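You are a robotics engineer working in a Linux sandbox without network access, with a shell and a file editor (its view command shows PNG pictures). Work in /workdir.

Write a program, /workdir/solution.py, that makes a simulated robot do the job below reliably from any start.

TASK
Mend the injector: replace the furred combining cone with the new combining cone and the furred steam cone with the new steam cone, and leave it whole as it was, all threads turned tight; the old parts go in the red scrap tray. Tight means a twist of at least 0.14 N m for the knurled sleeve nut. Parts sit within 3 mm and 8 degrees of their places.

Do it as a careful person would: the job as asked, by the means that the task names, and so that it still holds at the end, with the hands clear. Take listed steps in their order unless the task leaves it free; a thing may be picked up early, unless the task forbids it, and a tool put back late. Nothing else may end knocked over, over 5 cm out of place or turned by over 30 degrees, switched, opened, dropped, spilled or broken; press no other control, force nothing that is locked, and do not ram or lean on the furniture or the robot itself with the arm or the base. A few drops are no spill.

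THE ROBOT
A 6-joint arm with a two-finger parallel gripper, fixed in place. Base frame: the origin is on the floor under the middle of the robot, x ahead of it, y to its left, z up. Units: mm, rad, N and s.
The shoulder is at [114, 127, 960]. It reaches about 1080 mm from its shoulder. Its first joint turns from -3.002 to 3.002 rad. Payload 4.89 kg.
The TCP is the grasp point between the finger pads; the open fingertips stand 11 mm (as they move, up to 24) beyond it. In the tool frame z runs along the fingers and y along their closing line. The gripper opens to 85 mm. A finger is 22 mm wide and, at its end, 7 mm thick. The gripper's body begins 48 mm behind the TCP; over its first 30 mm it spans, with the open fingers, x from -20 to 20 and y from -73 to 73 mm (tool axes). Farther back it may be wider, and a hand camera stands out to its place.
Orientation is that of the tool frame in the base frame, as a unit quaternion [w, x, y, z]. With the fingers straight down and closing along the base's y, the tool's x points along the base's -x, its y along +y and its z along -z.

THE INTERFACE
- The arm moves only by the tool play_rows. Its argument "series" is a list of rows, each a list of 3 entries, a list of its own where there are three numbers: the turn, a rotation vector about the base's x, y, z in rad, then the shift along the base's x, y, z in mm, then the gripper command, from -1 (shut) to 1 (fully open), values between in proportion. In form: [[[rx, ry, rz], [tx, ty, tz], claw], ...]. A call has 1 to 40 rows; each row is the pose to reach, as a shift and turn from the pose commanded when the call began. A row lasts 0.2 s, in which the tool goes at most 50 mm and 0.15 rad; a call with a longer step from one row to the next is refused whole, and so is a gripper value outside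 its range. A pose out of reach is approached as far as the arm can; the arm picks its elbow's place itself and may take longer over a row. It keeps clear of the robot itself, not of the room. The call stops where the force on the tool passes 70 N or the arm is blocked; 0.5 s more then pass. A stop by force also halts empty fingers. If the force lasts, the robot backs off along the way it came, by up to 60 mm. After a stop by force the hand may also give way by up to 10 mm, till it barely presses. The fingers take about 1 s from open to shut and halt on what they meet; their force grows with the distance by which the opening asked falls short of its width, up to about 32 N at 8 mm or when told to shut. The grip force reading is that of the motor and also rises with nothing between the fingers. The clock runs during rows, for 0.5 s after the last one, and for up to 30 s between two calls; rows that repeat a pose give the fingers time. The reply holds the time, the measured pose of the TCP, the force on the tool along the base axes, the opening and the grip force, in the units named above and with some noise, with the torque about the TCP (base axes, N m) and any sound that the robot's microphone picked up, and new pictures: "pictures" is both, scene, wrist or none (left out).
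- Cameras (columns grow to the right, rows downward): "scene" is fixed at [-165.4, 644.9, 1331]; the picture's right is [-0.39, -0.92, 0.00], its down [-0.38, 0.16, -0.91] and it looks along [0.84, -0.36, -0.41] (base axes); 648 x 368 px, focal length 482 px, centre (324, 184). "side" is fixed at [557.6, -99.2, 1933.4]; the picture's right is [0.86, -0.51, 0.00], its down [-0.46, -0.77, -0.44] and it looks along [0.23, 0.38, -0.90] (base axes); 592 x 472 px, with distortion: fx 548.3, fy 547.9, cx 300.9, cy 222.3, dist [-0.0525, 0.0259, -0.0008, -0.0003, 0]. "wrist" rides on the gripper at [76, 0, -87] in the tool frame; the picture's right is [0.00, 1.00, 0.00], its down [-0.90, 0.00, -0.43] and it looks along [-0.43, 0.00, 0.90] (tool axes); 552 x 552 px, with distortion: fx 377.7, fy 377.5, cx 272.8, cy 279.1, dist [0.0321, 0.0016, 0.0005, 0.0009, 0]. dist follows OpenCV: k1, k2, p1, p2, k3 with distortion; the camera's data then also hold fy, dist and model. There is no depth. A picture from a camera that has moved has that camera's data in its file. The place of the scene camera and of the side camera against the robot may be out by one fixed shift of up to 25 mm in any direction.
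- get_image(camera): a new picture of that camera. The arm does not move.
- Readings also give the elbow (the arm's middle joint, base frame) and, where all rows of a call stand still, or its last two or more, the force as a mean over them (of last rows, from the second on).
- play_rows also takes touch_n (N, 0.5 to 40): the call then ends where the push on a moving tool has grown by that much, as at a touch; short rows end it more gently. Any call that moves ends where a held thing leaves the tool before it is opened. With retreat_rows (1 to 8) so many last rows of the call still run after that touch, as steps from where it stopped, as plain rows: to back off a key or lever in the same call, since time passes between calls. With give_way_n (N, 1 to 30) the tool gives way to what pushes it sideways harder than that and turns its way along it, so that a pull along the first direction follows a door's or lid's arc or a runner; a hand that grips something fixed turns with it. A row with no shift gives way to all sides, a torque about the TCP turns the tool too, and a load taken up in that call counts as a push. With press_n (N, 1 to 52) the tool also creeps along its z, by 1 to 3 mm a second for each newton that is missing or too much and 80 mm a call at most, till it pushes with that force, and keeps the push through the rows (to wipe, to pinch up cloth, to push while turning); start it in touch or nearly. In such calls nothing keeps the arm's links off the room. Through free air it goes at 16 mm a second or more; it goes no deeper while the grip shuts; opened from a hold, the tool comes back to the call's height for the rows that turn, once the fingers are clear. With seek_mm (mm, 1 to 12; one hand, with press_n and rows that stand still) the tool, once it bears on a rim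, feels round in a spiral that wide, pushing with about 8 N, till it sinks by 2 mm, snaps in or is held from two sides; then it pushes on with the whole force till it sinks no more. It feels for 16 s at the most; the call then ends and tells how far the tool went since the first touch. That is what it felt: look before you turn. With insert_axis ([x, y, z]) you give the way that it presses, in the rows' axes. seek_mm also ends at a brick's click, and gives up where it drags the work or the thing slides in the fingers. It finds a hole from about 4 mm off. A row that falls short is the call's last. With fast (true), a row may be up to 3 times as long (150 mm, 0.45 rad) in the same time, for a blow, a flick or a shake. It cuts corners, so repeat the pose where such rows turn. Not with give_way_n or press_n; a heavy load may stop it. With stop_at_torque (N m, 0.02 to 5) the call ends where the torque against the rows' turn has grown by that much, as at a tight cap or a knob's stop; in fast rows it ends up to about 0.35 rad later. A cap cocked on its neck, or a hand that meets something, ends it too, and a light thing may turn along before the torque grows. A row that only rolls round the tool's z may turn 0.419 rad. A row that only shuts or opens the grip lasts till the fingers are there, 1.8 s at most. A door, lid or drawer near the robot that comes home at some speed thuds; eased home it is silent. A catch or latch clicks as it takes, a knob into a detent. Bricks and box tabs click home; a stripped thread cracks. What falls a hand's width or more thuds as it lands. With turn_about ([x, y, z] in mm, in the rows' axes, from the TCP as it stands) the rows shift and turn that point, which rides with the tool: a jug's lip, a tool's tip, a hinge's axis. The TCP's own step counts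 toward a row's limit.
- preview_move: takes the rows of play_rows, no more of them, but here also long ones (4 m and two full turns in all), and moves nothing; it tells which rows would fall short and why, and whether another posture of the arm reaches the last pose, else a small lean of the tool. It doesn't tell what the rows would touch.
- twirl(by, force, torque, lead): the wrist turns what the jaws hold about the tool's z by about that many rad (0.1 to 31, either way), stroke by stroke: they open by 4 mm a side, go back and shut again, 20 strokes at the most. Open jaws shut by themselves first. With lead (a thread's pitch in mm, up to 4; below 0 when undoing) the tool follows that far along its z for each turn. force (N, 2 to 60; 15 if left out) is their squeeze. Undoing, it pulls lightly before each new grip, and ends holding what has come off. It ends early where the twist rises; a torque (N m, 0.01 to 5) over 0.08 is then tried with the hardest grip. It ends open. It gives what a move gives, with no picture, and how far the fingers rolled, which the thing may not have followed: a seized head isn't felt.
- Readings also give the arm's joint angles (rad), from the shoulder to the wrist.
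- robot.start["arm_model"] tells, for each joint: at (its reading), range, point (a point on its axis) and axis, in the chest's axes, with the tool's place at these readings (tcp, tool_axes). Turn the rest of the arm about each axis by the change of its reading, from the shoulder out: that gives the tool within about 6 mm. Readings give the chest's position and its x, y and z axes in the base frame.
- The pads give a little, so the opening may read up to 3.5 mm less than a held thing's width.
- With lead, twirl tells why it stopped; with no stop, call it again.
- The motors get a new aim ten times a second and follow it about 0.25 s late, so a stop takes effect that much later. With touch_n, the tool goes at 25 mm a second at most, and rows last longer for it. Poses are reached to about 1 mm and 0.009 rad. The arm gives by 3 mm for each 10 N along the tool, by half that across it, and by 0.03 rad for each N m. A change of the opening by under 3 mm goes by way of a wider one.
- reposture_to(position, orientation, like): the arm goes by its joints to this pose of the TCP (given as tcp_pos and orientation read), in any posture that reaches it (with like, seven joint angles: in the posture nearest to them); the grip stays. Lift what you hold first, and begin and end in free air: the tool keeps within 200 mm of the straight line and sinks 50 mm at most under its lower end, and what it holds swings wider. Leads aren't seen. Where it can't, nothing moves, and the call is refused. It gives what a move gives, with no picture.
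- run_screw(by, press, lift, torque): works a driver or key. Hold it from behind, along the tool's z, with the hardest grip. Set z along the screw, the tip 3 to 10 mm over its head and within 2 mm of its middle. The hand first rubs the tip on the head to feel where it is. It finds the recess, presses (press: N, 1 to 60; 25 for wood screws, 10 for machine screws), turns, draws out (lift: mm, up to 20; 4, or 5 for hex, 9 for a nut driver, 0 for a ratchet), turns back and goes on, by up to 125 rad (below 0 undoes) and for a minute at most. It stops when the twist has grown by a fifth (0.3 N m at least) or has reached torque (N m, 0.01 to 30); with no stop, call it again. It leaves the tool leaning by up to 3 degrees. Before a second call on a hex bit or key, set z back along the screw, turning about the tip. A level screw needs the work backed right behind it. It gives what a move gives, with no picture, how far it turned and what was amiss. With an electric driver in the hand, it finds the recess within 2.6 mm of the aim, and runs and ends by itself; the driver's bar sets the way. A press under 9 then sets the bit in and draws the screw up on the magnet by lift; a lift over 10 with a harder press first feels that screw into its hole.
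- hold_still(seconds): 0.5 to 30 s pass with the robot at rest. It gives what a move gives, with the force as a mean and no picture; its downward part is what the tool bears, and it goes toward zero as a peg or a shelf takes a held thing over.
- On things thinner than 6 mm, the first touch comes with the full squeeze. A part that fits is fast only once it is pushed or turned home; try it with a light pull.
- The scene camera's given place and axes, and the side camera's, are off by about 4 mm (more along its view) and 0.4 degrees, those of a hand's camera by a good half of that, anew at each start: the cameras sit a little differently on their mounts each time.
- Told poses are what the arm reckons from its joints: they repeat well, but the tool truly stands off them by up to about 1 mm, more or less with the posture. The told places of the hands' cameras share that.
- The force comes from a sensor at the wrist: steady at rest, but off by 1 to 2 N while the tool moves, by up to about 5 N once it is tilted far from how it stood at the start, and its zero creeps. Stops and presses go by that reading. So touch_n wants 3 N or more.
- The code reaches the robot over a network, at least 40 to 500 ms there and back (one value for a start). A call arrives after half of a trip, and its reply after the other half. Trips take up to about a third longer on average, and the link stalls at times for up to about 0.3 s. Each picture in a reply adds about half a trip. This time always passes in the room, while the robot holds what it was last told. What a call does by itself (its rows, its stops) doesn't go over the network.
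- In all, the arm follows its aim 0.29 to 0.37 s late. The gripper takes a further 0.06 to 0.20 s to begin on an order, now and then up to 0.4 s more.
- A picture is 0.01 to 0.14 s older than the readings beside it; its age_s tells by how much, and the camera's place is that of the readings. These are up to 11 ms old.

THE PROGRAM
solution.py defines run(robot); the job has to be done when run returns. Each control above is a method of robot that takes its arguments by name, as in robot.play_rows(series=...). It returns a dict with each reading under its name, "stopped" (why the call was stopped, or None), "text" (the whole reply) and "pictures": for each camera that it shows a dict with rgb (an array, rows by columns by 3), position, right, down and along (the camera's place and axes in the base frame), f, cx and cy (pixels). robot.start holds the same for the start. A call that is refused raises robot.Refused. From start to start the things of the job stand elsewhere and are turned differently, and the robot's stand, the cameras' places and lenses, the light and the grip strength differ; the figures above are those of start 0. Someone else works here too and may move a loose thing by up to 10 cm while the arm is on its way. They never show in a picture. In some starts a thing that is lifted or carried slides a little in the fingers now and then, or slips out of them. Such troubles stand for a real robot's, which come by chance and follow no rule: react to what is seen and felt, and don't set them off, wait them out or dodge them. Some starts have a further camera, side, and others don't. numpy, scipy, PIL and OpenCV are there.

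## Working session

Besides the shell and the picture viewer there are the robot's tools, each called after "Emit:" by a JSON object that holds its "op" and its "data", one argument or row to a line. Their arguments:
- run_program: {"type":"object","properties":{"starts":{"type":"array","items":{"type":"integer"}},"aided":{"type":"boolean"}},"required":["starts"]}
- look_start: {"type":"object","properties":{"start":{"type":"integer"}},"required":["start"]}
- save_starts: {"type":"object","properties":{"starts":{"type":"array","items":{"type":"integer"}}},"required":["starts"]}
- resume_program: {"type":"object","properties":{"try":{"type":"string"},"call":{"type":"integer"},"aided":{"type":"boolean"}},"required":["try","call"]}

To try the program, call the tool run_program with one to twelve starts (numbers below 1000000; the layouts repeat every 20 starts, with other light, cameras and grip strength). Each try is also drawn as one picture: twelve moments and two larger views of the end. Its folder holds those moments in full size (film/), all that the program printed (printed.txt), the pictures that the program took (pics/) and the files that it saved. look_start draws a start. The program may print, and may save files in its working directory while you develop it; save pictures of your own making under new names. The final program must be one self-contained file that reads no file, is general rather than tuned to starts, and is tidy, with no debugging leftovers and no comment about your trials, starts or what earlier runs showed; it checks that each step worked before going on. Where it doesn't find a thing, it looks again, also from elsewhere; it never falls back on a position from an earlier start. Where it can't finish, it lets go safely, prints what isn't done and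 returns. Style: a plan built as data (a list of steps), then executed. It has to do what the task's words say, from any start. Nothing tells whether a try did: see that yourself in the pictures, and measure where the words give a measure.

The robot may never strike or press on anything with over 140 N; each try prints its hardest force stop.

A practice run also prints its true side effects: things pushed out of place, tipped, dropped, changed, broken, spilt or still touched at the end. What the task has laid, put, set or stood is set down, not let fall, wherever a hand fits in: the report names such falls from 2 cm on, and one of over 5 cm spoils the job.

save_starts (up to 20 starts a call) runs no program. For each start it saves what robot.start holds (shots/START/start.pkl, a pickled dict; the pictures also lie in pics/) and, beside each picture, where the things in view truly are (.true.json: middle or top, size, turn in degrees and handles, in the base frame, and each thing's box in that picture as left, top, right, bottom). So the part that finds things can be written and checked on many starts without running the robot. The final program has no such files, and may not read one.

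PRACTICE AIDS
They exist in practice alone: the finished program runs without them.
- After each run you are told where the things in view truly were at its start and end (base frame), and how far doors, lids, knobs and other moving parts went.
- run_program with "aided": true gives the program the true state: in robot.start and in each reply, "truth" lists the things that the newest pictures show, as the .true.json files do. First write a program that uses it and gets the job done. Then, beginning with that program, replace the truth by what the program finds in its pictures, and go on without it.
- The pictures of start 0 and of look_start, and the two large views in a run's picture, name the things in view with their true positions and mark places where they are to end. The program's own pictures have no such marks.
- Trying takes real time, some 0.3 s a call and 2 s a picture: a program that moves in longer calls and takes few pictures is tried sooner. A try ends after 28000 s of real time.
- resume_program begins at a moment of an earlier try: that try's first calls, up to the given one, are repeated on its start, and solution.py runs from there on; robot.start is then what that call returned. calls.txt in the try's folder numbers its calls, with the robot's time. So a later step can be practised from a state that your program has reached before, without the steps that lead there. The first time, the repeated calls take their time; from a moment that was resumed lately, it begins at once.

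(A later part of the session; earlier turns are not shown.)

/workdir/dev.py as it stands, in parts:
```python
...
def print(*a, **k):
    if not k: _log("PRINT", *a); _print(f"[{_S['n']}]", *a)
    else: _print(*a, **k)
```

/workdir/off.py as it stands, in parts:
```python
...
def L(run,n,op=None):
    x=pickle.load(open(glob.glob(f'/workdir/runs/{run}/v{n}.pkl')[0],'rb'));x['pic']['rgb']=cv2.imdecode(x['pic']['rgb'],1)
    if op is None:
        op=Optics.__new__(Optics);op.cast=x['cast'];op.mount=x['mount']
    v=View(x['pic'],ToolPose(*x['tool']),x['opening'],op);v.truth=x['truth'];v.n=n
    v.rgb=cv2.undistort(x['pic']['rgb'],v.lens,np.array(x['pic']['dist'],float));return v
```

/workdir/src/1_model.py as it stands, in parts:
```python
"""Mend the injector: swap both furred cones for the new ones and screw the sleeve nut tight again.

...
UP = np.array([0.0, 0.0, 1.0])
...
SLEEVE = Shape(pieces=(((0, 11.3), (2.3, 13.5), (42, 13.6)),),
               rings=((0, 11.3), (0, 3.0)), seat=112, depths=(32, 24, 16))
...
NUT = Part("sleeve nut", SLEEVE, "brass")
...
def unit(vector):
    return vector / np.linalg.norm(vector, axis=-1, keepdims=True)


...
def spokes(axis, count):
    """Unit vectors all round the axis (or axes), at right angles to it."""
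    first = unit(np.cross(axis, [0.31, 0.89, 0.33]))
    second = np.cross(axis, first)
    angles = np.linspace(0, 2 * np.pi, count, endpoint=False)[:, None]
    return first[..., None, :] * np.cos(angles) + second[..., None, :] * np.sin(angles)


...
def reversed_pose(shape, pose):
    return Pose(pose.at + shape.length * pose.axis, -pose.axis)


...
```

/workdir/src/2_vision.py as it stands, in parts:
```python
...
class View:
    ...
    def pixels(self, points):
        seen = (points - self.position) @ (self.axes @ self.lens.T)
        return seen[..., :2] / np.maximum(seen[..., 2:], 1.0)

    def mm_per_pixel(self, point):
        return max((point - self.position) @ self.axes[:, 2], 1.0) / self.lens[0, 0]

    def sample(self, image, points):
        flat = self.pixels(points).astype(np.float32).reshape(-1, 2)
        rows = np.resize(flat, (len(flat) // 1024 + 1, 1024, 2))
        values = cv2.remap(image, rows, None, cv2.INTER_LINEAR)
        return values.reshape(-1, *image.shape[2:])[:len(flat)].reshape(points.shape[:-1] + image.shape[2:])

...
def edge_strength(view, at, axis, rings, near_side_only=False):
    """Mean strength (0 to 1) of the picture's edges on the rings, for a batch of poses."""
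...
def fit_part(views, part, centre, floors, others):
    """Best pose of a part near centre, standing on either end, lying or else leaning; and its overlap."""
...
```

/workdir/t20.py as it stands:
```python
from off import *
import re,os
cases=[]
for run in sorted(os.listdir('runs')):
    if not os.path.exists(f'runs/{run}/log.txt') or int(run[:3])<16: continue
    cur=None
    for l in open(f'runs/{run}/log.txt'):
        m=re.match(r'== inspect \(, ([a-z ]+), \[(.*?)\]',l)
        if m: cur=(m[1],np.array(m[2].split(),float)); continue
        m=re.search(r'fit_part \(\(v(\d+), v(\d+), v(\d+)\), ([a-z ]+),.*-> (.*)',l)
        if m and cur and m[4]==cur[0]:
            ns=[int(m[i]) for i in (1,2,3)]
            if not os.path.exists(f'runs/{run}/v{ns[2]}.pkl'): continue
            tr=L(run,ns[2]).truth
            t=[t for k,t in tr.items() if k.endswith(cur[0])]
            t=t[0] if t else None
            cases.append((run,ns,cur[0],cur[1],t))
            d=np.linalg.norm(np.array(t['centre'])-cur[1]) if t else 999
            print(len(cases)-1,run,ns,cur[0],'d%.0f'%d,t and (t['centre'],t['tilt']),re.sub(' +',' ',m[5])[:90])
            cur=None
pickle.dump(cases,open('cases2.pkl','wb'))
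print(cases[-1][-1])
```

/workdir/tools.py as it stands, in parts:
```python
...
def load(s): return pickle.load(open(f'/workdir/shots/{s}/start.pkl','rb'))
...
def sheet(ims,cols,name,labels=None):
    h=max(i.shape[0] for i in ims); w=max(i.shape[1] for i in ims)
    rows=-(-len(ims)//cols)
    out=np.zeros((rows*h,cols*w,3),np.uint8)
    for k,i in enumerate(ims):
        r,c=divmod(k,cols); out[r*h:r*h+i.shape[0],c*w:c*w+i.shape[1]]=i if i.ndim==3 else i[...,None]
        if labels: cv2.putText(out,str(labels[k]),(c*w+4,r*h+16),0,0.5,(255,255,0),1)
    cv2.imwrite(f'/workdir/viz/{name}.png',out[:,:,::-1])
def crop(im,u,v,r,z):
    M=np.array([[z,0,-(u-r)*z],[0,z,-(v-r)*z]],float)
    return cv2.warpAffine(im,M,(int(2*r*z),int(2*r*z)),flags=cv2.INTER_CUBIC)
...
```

```bash
cd /workdir && cat > t28.py <<'E'
from off import *
import sys
cases=pickle.load(open('cases2.pkl','rb'))
ims=[];lab=[]
for k in map(int,sys.argv[1:]):
    run,ns,name,spot,t=cases[k]
    for n in ns:
        v=L(run,n); c=np.array(t['centre']); u=v.pixels(c); r=30/v.mm_per_pixel(c); z=110/r
        im=crop(v.rgb,u[0],u[1],r,z)[:219,:219]; ims.append(np.clip(im*1.3,0,255).astype(np.uint8))
        lab.append(f'{k} t{t["tilt"]} {v.mm_per_pixel(c):.2f}')
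sheet(ims,6,'a',lab)
E
python3 t28.py 10 152 57 62 75 105 106 113
```

```text
(no output)
```

View /workdir/viz/a.png

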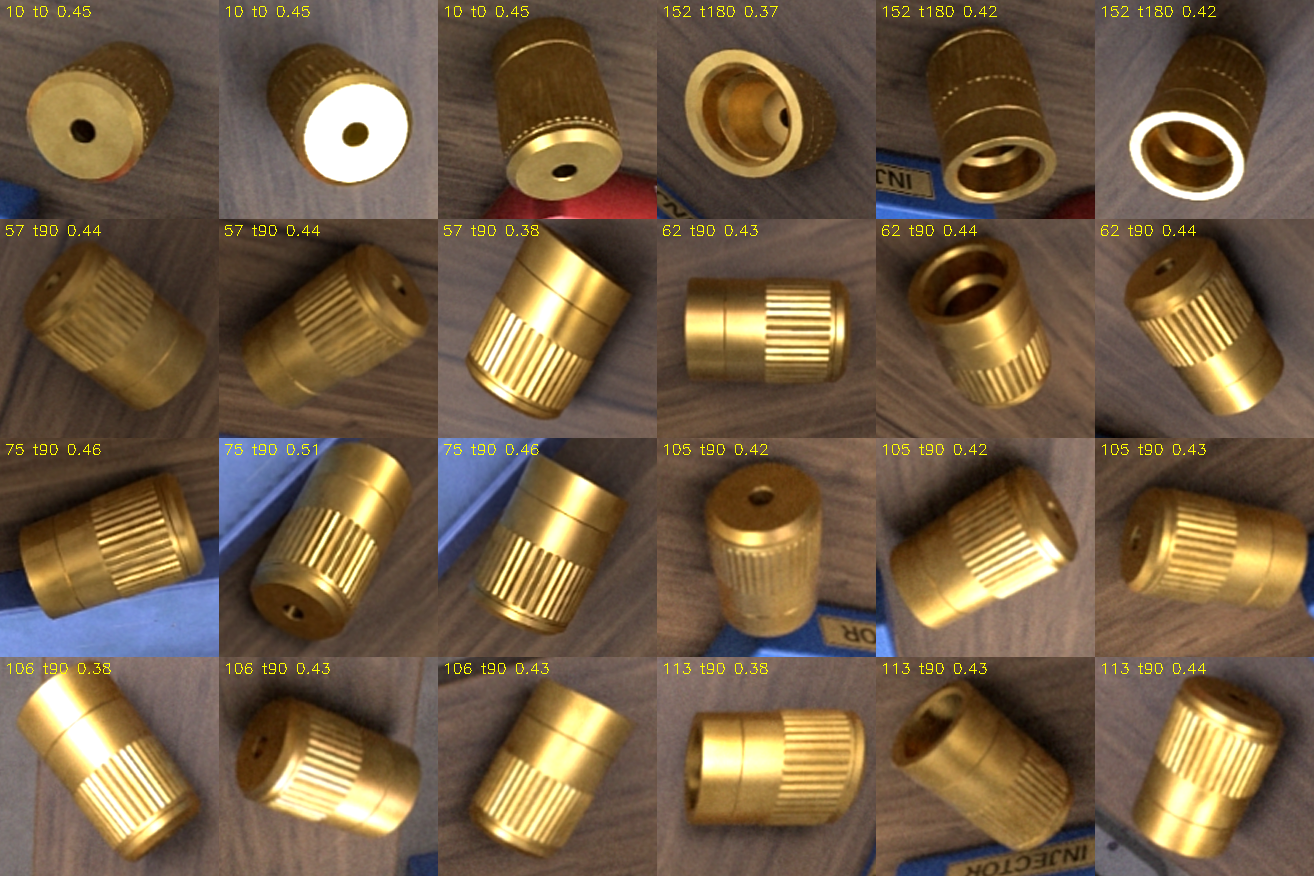

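```bash
cd /workdir && cat > t29.py <<'E'
from off import *
import sys
def knurling(view, pose):
    towards = view.position - pose.at
    towards = unit(towards - pose.axis * (towards @ pose.axis))
    angles = np.linspace(-0.8, 0.8, 44)[:, None]
    arc = SLEEVE.radius * (towards * np.cos(angles) + np.cross(pose.axis, towards) * np.sin(angles))
    band = pose.at + np.arange(8, 19)[:, None, None] * pose.axis + arc
    return np.abs(np.diff(view.sample(view.bright, band).mean(axis=0), 2)).mean()
def uneven(view, top):
    return view.sample(view.bright, top + np.arange(5, 10)[:, None, None] * spokes(UP, 24)).std()
cases=pickle.load(open('cases2.pkl','rb'))
ims=[];lab=[]
for k,(run,ns,name,spot,t) in enumerate(cases):
    if name!='sleeve nut' or np.linalg.norm(np.array(t['centre'])-spot)>10: continue
    if 123<k<142 or k>160: continue
    vs=[L(run,n) for n in ns]
    pose,ov=fit_part(vs,NUT,spot,[860.],[])
    rev=reversed_pose(SLEEVE,pose)
    if abs(pose.axis[2])>.8:
        top=max(pose.at,rev.at,key=lambda p:p[2])
        print(k,t['tilt'],np.array([uneven(v,top) for v in vs]),np.array([edge_strength(v,top[None],-UP,((0,3.),))[0] for v in vs]))
    else:
        a=np.array([[knurling(v,p) for v in vs] for p in (pose,rev)]); print(k,'lying',a[0]*10,a[1]*10)
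        best=(pose,rev)[a.sum(1).argmax()]
        v=vs[0]; c=np.array(t['centre']); u=v.pixels(c); r=30/v.mm_per_pixel(c); z=80/r
        im=v.rgb.copy(); cv2.circle(im,tuple(v.pixels(best.at).astype(int).tolist()),4,(255,0,0),-1)
        ims.append(crop(im,u[0],u[1],r,z)[:159,:159]); lab.append(k)
sheet(ims,8,'a',lab)
E
python3 t29.py
```

```text
5 0 [0.04 0.06 0.08] [0.78 0.74 0.35]
10 0 [0.05 0.   0.06] [0.58 0.77 0.59]
11 0 [0.09 0.04 0.05] [0.89 0.83 0.62]
12 0 [0.2  0.03 0.04] [0.71 0.8  0.77]
13 0 [0.17 0.04 0.04] [0.74 0.83 0.74]
18 0 [0.05 0.03 0.  ] [0.82 0.63 0.86]
23 0 [0.04 0.04 0.08] [0.81 0.73 0.84]
24 0 [0.1  0.03 0.06] [0.86 0.7  0.86]
29 0 [0.06 0.04 0.  ] [0.79 0.54 0.76]
34 0 [0.07 0.03 0.04] [0.88 0.69 0.88]
39 0 [0.04 0.06 0.06] [0.77 0.64 0.83]
45 0 [0.07 0.03 0.  ] [0.66 0.61 0.81]
51 0 [0.08 0.1  0.04] [0.87 0.88 0.8 ]
57 lying [0.65 1.04 2.32] [0.04 0.06 0.27]
62 lying [2.16 1.3  1.91] [0.16 0.09 0.12]
63 lying [1.98 1.91 1.87] [0.1  0.11 0.12]
64 0 [0.07 0.05 0.03] [0.8  0.66 0.67]
75 lying [1.9  1.65 2.5 ] [0.16 0.13 0.14]
76 lying [0.16 0.12 0.12] [1.85 1.59 1.52]
78 lying [1.86 1.58 2.38] [0.16 0.12 0.15]
79 lying [1.81 1.55 2.15] [0.16 0.13 0.14]
87 0 [0.03 0.1  0.05] [0.63 0.82 0.8 ]
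88 0 [0.06 0.06 0.03] [0.77 0.75 0.7 ]
105 lying [0.06 0.06 0.08] [0.37 1.25 1.17]
106 lying [0.09 0.1  0.13] [1.5  1.16 1.06]
113 lying [1.24 0.5  1.05] [0.12 0.08 0.16]
114 lying [1.74 0.44 1.  ] [0.11 0.05 0.13]
115 lying [1.65 0.44 0.95] [0.13 0.05 0.13]
116 lying [1.66 0.42 0.93] [0.13 0.05 0.14]
117 lying [1.68 0.49 0.98] [0.12 0.06 0.13]
118 lying [1.62 0.77 1.  ] [0.1  0.06 0.26]
119 lying [1.42 0.69 0.99] [0.08 0.07 0.29]
120 lying [1.52 0.71 0.95] [0.08 0.06 0.27]
121 lying [1.54 0.72 1.02] [0.08 0.05 0.26]
122 lying [1.75 0.44 0.89] [0.12 0.06 0.12]
123 lying [1.75 0.43 1.02] [0.11 0.05 0.13]
142 lying [2.29 1.56 1.17] [0.12 0.14 0.11]
143 lying [2.24 1.53 1.2 ] [0.13 0.14 0.11]
144 lying [2.27 1.55 1.16] [0.12 0.14 0.11]
150 0 [0.12 0.04 0.05] [0.76 0.66 0.63]
151 180 [0.3  0.33 0.6 ] [0.31 0.5  0.29]
152 180 [0.26 0.59 0.38] [0.26 0.23 0.53]
153 180 [0.3  0.27 0.59] [0.33 0.35 0.28]
154 180 [0.35 0.63 0.63] [0.56 0.44 0.44]
155 180 [0.24 0.48 0.66] [0.35 0.44 0.3 ]
156 180 [0.36 0.67 0.57] [0.57 0.42 0.44]
157 180 [0.25 0.49 0.31] [0.37 0.48 0.32]
158 180 [0.31 0.55 0.39] [0.31 0.36 0.44]
159 180 [0.31 0.57 0.39] [0.22 0.33 0.43]
160 180 [0.33 0.57 0.37] [0.35 0.33 0.41]
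```

View /workdir/viz/a.png

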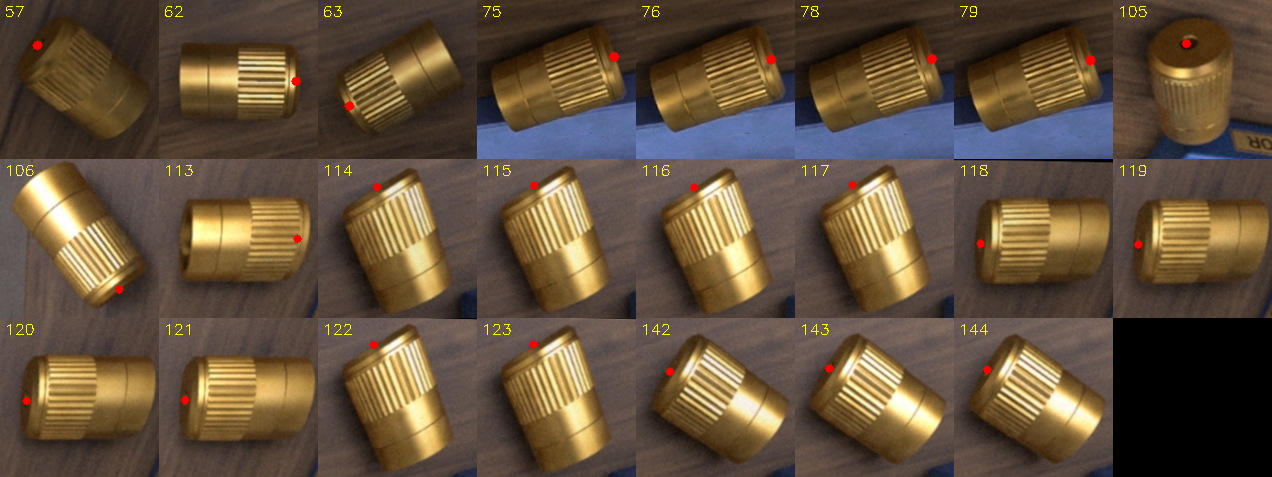

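```bash
cd /workdir && cat runs/017_start30/printed.txt; ./lg 017_start30 105 200 qt steam | cut -c1-210 | head -70
```

```text
[107] INJECTED DROP furred steam cone [ 509.  661. 1054.]
[109] put the furred steam cone in the scrap tray: the furred steam cone slipped out of the fingers
[133] put the furred steam cone in the scrap tray: the furred steam cone is no longer where it was
[158] put the furred steam cone in the scrap tray: the fingers met something on the way to the furred steam cone
[186] put the furred steam cone in the scrap tray: the fingers did not close on the furred steam cone
[214] put the furred steam cone in the scrap tray: the fingers did not close on the furred steam cone
[243] put the furred steam cone in the scrap tray: the fingers did not close on the furred steam cone
[271] put the furred steam cone in the scrap tray: the fingers did not close on the furred steam cone
[300] put the furred steam cone in the scrap tray: the fingers did not close on the furred steam cone
[302] Not done: put the furred steam cone in the scrap tray; put the furred combining cone in the scrap tray; fit the new combining cone; fit the new steam cone; screw the sleeve nut on tight; probe; take the hand clear
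PRINT INJECTED DROP furred steam cone [509. 661. 1054.]
PRINT put the furred steam cone in the scrap tray: the furred steam cone slipped out of the fingers
== regroup ()
== survey ([679.28 604.87 860.46], 860.463)
 . bench 860.463228832245 {'scrap tray': ([437.5, 609.4], 138), 'injector base': ([680.9, 606.7], 152), 'cone board': ([677.1, 402.4], 138)} [[401.0, 861.0, 896.0], [507.0, 641.0, 884.0], [481.0, 498.0, 888.0],
 ! route room -2.0 at 8 of 10
123 t269 play39 T4 <[678.7 604.3 976.4] yaw30 tilt0> roll0.09 w0.0 T0.01 STOP row 32: touch
 . feel_top (137) -> 952.165
 . fit_part v113 furred steam cone -> (([505.11 640.99 860.46], [0. 0. 1.]), 0.697)
== inspect (furred steam cone, [506.61 641.24 866.46])
126 t276 play1 PIC <[544.7 705.7 941.6] yaw60 tilt0> roll-0.23 w0.0 T0.01 [new steam [577, 585, 871] t0] [furred steam [502, 638, 866] t90]
128 t282 play1 PIC <[519.8 691.9 946.5] yaw-30 tilt32> roll1.48 w0.0 T0.05 [new steam [577, 585, 871] t0] [furred steam [502, 638, 866] t90]
130 t290 play1 PIC <[556.1 653.9 946. ] yaw-240 tilt32> roll-1.48 w0.0 T0.03 [new steam [577, 585, 871] t0] [furred steam [502, 638, 866] t90]
 . fit_part v126 furred steam cone -> (([502.46 628.86 866.46], [0.15 0.99 0. ]), 0.860)
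 . fit_part v126 furred combining cone -> (([506.32 647.25 871.05], [-0.27 -0.93 -0.26]), 0.673)
== pick (furred steam cone, ([502.46 628.86 866.46], [0.15 0.99 0. ]), 3.142)
 . grasp (shape22, ([502.46 628.86 866.46], [0.15 0.99 0. ]), 3.142) -> <[503.4 635.3 888.4] yaw81 tilt34>
 . room [-3.3] Hold([17.74 -0. 14.43],-55.6deg)
133 t295 play1 PIC <[503.9 635.4 940.1] yaw81 tilt34> roll-0.67 w20.0 T-0.01 [new steam [577, 585, 871] t0] [furred steam [502, 638, 866] t90]
PRINT put the furred steam cone in the scrap tray: the furred steam cone is no longer where it was
== regroup ()
== survey ([679.28 604.87 860.46], 860.463)
 . bench 860.463228832245 {'scrap tray': ([438.2, 608.2], 139), 'injector base': ([680.9, 607.2], 152), 'cone board': ([677.7, 402.3], 138)} [[401.0, 867.0, 888.0], [506.0, 641.0, 884.0], [513.0, 406.0, 924.0],
 ! route room -2.0 at 10 of 12
147 t326 play39 T4 <[679.9 604.2 976.3] yaw30 tilt0> roll0.09 w0.0 T0.01 STOP row 32: touch
 . feel_top (137) -> 952.065
 . fit_part v137 furred steam cone -> (([505.24 640.69 860.46], [0. 0. 1.]), 0.755)
 . fit_part v137 furred steam cone -> (([486.46 388.87 866.46], [-0.09 1. 0. ]), 0.142)
 . fit_part v137 furred steam cone -> (([497.63 405.3 866.46], [0.75 -0.67 0. ]), 0.288)
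== inspect (furred steam cone, [506.49 641.44 866.46])
150 t334 play1 PIC <[543.5 706.1 940.9] yaw60 tilt0> roll-0.24 w0.0 T0.0 [new steam [577, 585, 871] t0] [furred steam [502, 638, 866] t90]
152 t339 play1 PIC <[519.4 691.8 945.9] yaw-30 tilt32> roll1.49 w0.0 T0.03 [new steam [577, 585, 871] t0] [furred steam [502, 638, 866] t90]
154 t347 play1 PIC <[557. 654.5 946.3] yaw-240 tilt31> roll-1.48 w0.0 T0.03 [new steam [577, 585, 871] t0] [furred steam [502, 638, 866] t90]
 . fit_part v150 furred steam cone -> (([502.32 628.61 866.46], [0.17 0.98 0. ]), 0.859)
 . fit_part v150 furred combining cone -> (([502.07 629.3 867.96], [0.23 0.97 0. ]), 0.679)
== pick (furred steam cone, ([502.32 628.61 866.46], [0.17 0.98 0. ]), 3.142)
 . grasp (shape22, ([502.32 628.61 866.46], [0.17 0.98 0. ]), 3.142) -> <[503.3 634.4 888.8] yaw80 tilt23>
 . room [-4.2] Hold([14.08 -0. 18.31],-67.1deg)
157 t353 play1 PIC <[503.1 634.7 941. ] yaw80 tilt23> roll-0.65 w20.0 T0.02 [new steam [577, 585, 871] t0] [furred steam [502, 638, 866] t90]
 . last_look (furred steam cone, ([502.32 628.61 866.46], [0.17 0.98 0. ])) -> ([502.32 628.61 866.46], [0.17 0.98 0. ])
158 t357 play14 T4 <[503.5 634.5 896.1] yaw80 tilt23> roll-0.65 w20.0 T0.01 STOP row 14: touch
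PRINT put the furred steam cone in the scrap tray: the fingers met something on the way to the furred steam cone
== regroup ()
== survey ([679.28 604.87 860.46], 860.463)
 . bench 860.463228832245 {'scrap tray': ([432.7, 603.8], 137), 'injector base': ([681.1, 606.8], 152), 'cone board': ([677.2, 402.2], 138)} [[402.0, 862.0, 896.0], [505.0, 638.0, 884.0], [481.0, 498.0, 888.0],
 ! route room -2.0 at 9 of 11
172 t387 play39 T4 <[679.4 604.9 976.3] yaw30 tilt0> roll0.10 w0.0 T0.01 STOP row 32: touch
 . feel_top (137) -> 952.065
 . fit_part v162 furred steam cone -> (([501.8 629.22 866.46], [0.25 0.97 0. ]), 0.807)
== inspect (furred steam cone, [505.02 638.38 866.46])
175 t394 play1 PIC <[542.6 702.7 941.2] yaw60 tilt0> roll-0.23 w0.0 T0.0 [new steam [577, 585, 871] t0] [furred steam [502, 638, 866] t90]
177 t400 play1 PIC <[517.9 689.5 945.9] yaw-30 tilt31> roll1.48 w0.0 T0.08 [new steam [577, 585, 871] t0] [furred steam [502, 638, 866] t90]
179 t408 play1 PIC <[555. 650.8 946.7] yaw-240 tilt32> roll-1.48 w0.0 T0.04 [new steam [577, 585, 871] t0] [furred steam [502, 638, 866] t90]
 . fit_part v175 furred steam cone -> (([501.92 628.58 866.46], [0.19 0.98 0. ]), 0.858)
 . fit_part v175 furred combining cone -> (([500.09 629.28 867.96], [0.35 0.94 0. ]), 0.694)
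== pick (furred steam cone, ([501.92 628.58 866.46], [0.19 0.98 0. ]), 3.142)
 . grasp (shape22, ([501.92 628.58 866.46], [0.19 0.98 0. ]), 3.142) -> <[505.9 649.1 888.2] yaw79 tilt11>
 . room [4.5] Hold([24.81 -0. 17.11],-78.5deg)
182 t414 play1 PIC <[506.5 649.5 940.1] yaw79 tilt11> roll-0.61 w20.0 T-0.01 [new steam [577, 585, 871] t0] [furred steam [502, 638, 866] t90]
 . last_look (furred steam cone, ([501.92 628.58 866.46], [0.19 0.98 0. ])) -> ([501.92 628.58 866.46], [0.19 0.98 0. ])
183 t417 play13 T4 <[505.7 649.1 891.7] yaw79 tilt11> roll-0.60 w20.0 T0.01
184 t419 play4 T4 <[505.6 649.2 888.9] yaw79 tilt11> roll-0.61 w20.0 T0.01
PRINT put the furred steam cone in the scrap tray: the fingers did not close on the furred steam cone
== regroup ()
== survey ([679.28 604.87 860.46], 860.463)
 . bench 860.463228832245 {'scrap tray': ([432.5, 604.4], 137), 'injector base': ([681.2, 606.8], 152), 'cone board': ([677.0, 402.3], 138)} [[401.0, 866.0, 892.0], [506.0, 638.0, 884.0], [481.0, 498.0, 888.0],
 ! route room -2.0 at 8 of 10
200 t453 play39 T4 <[679.4 605. 976.4] yaw30 tilt0> roll0.09 w0.0 T0.01 STOP row 32: touch
```

```bash
cd /workdir && cat runs/017_start15/printed.txt; grep -n "\. bench" runs/017_start15/log.txt | cut -c1-330; grep -n "survey" -A8 runs/017_start15/log.txt | grep -E "survey|PRINT" | cut -c1-150
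```

```text
[142] INJECTED DROP new combining cone [ 756.  317. 1040.]
[144] fit the new combining cone: the new combining cone slipped out of the fingers
[239] INJECTED DROP sleeve nut [ 700.  490. 1042.]
[241] screw the sleeve nut on tight: the sleeve nut slipped out of the fingers
[266] screw the sleeve nut on tight: the sleeve nut was not found
[278] screw the sleeve nut on tight: the injector base is not in view
[301] screw the sleeve nut on tight: the sleeve nut was not found
[313] screw the sleeve nut on tight: the injector base is not in view
[324] screw the sleeve nut on tight: the injector base is not in view
[347] screw the sleeve nut on tight: the sleeve nut was not found
[359] screw the sleeve nut on tight: the injector base is not in view
[361] Not done: screw the sleeve nut on tight; probe; take the hand clear
23:   . bench 858.5999999999999 {'scrap tray': ([520.4, 523.7], 124), 'injector base': ([725.2, 514.1], 148), 'cone board': ([729.4, 294.1], 143)} [[767.0, 394.0, 895.0], [768.0, 248.0, 911.0], [509.0, 760.0, 887.0]] mount [0. 0. 0. 0. 0. 0.] views [9, 11, 13, 15, 17]
58:   . bench 860.4650091581069 {'scrap tray': ([517.5, 524.5], 124), 'injector base': ([720.8, 515.0], 148), 'cone board': ([726.2, 296.0], 143)} [[765.0, 395.0, 892.0], [765.0, 251.0, 912.0], [505.0, 759.0, 888.0]] mount [ 1.94  0.33  0.81  4.62  2.73 -1.43] views [9, 11, 13, 15, 17]
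253:   . bench 860.4650091581069 {'scrap tray': ([517.9, 524.1], 124), 'injector base': ([720.6, 514.9], 149), 'cone board': ([726.2, 296.1], 143)} [[755.0, 312.0, 908.0], [503.0, 752.0, 900.0], [765.0, 396.0, 883.0], [653.0, 423.0, 902.0], [533.0, 501.0, 886.0], [502.0, 548.0, 892.0]] mount [ 1.94  0.33  0.81  4.62  2.73 -1.43]
419:   . bench 860.4650091581069 {'scrap tray': ([517.7, 524.4], 124), 'injector base': ([720.5, 515.5], 149), 'cone board': ([726.5, 296.6], 143)} [[503.0, 754.0, 896.0], [706.0, 498.0, 896.0], [533.0, 501.0, 886.0], [502.0, 548.0, 892.0]] mount [ 1.94  0.33  0.81  4.62  2.73 -1.43] views [245, 247, 249, 251, 253]
472:   . bench 860.4650091581069 {'scrap tray': ([517.5, 524.2], 124), 'injector base': ([720.8, 514.5], 148), 'cone board': ([726.3, 296.2], 144)} [[502.0, 754.0, 896.0], [533.0, 501.0, 886.0], [502.0, 548.0, 892.0]] mount [ 1.94  0.33  0.81  4.62  2.73 -1.43] views [281, 283, 285, 287, 289]
538:   . bench 860.4650091581069 {'scrap tray': ([517.9, 524.0], 124), 'injector base': ([720.7, 514.8], 149), 'cone board': ([726.4, 295.9], 143)} [[503.0, 754.0, 896.0], [685.0, 494.0, 924.0], [533.0, 501.0, 886.0], [502.0, 548.0, 892.0]] mount [ 1.94  0.33  0.81  4.62  2.73 -1.43] views [327, 329, 331, 333, 335]
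11:== survey (, [729.  514.5 858.6], 868.600)
241:== survey (, [719.38 513.24 860.47], 860.465)
407:== survey (, [719.3  514.79 860.47], 860.465)
446:== survey (, [719.3  514.79 860.47], 860.465)
461:== survey (, [719.3  514.79 860.47], 860.465)
498:== survey (, [719.3  514.79 860.47], 860.465)
513:== survey (, [719.3  514.79 860.47], 860.465)
527:== survey (, [719.3  514.79 860.47], 860.465)
564:== survey (, [719.3  514.79 860.47], 860.465)
```

```bash
cd /workdir && cat > t30.py <<'E'
from off import *
ims=[];lab=[]
for run,ns in (('017_start30',(126,133,182)),('017_start15',(270,274,283))):
    for n in ns:
        try: v=L(run,n)
        except Exception as e: print(n,e); continue
        ims.append(cv2.resize(v.rgb,(440,440))); lab.append(f'{run} {n}')
sheet(ims,3,'a',lab)
E
ls runs/017_start15/v2[67]*.pkl; python3 t30.py; ./lg 017_start30 183 186
```

```text
runs/017_start15/v26.pkl
runs/017_start15/v261.pkl
runs/017_start15/v263.pkl
runs/017_start15/v266.pkl
runs/017_start15/v270.pkl
runs/017_start15/v272.pkl
runs/017_start15/v274.pkl
runs/017_start15/v276.pkl
runs/017_start15/v278.pkl
183 t417 play13 T4 <[505.7 649.1 891.7] yaw79 tilt11> roll-0.60 w20.0 T0.01
184 t419 play4 T4 <[505.6 649.2 888.9] yaw79 tilt11> roll-0.61 w20.0 T0.01
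185 t420 play1 <[505.6 649.2 889. ] yaw79 tilt11> roll-0.61 w7.3 T0.01
186 t422 play1 <[505.6 649.2 889. ] yaw79 tilt11> roll-0.61 w20.3 T0.01
PRINT put the furred steam cone in the scrap tray: the fingers did not close on the furred steam cone
== regroup ()
```

View /workdir/viz/a.png

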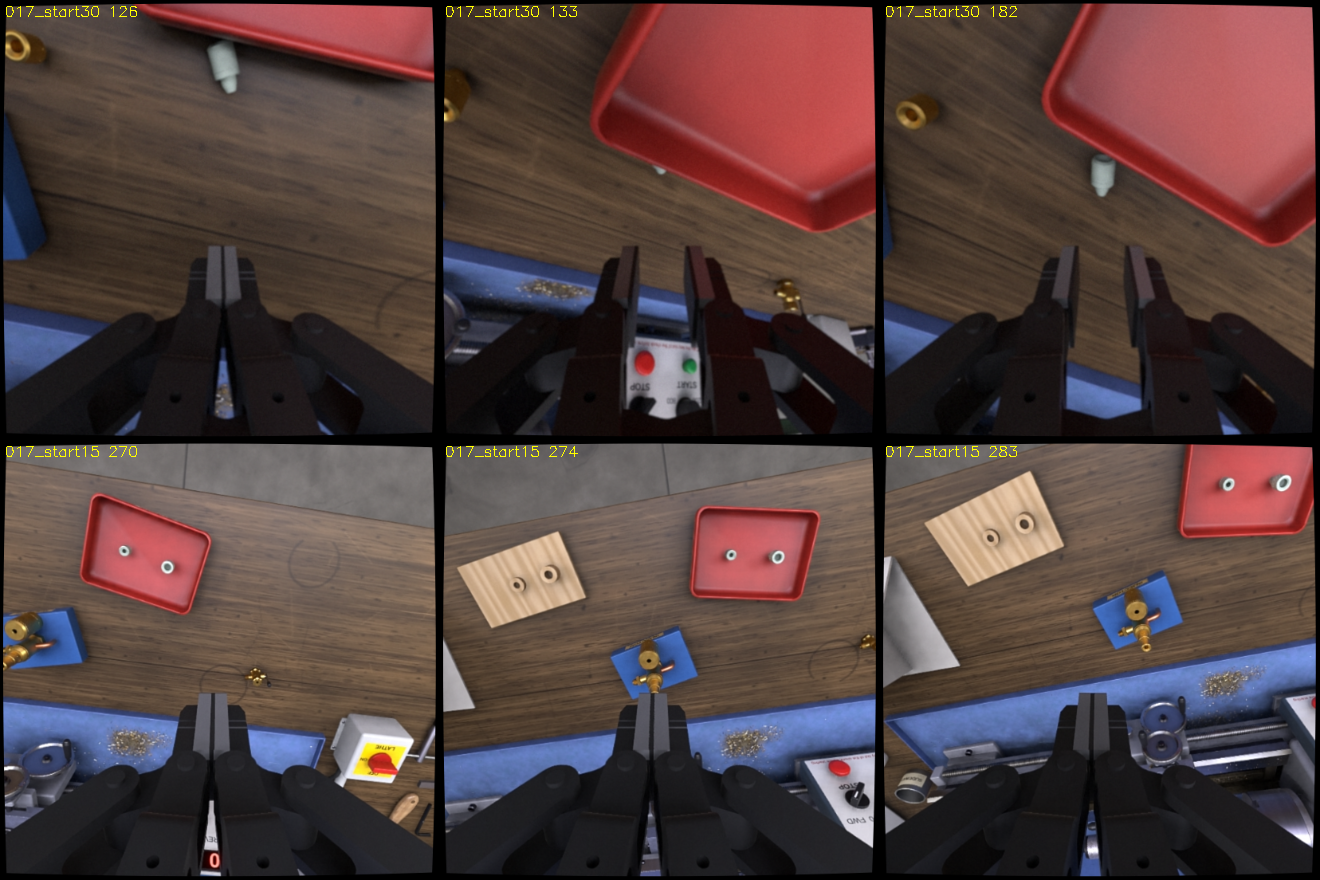

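```bash
cd /workdir && python3 t20.py | sed -n '108,114p' | cut -c1-200; cat > t30.py <<'E'
from off import *
cases=pickle.load(open('cases2.pkl','rb'))
ims=[];lab=[]
for k in (108,111):
    run,ns,name,spot,t=cases[k]
    for n in ns:
        v=L(run,n); u=v.pixels(spot+UP*15)
        ims.append(np.clip(crop(v.rgb,u[0],u[1],145,1.5)*1.2,0,255).astype(np.uint8)); lab.append(f'{k} {n}')
sheet(ims,3,'a',lab)
E
python3 t30.py; grep -m3 "\. bench" runs/017_start33/log.txt | cut -c1-200
```

```text
107 017_start33 [211, 213, 216] new combining cone d1 ([753.0, 531.0, 874.0], 0) (([753.96 532.01 888.37], [ 0. 0. -1.]), 0.902) 
108 017_start33 [248, 250, 252] new combining cone d6 ([636.0, 545.0, 900.0], 0) (([637.22 544.54 911.37], [ 0. 0. -1.]), 0.654) 
109 017_start33 [254, 256, 259] new combining cone d332 ([636.0, 545.0, 900.0], 0) (([537.74 863.58 888.37], [ 0. 0. -1.]), 0.644) 
110 017_start33 [279, 282, 284] new combining cone d6 ([636.0, 545.0, 900.0], 0) (([637.26 544.92 911.37], [ 0. 0. -1.]), 0.665) 
111 017_start33 [304, 306, 308] new combining cone d3 ([636.0, 545.0, 900.0], 0) (([635.97 545.78 911.37], [ 0. 0. -1.]), 0.713) 
112 017_start33 [334, 336, 338] new steam cone d1 ([786.0, 319.0, 871.0], 0) (([787.33 319.41 882.37], [ 0. 0. -1.]), 0.886) 
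113 017_start33 [364, 366, 368] sleeve nut d2 ([599.0, 518.0, 874.0], 90) (([609.82 537.29 873.97], [-0.47 -0.88 0. ]), 0.941) 
   . bench 860.5 {'scrap tray': ([512.0, 700.1], 133), 'injector base': ([667.5, 568.2], 137), 'cone board': ([804.2, 396.2], 137)} [[751.0, 530.0, 900.0], [787.0, 317.0, 892.0], [536.0, 851.0, 904.0]
   . bench 860.3720142893043 {'scrap tray': ([511.5, 702.6], 133), 'injector base': ([666.6, 571.1], 136), 'cone board': ([803.0, 399.0], 137)} [[752.0, 533.0, 896.0], [788.0, 320.0, 888.0], [537.0, 8
   . bench 860.3720142893043 {'scrap tray': ([511.6, 702.8], 133), 'injector base': ([666.9, 571.0], 136), 'cone board': ([802.9, 398.6], 137)} [[667.0, 476.0, 888.0], [537.0, 866.0, 888.0], [664.0, 4
```

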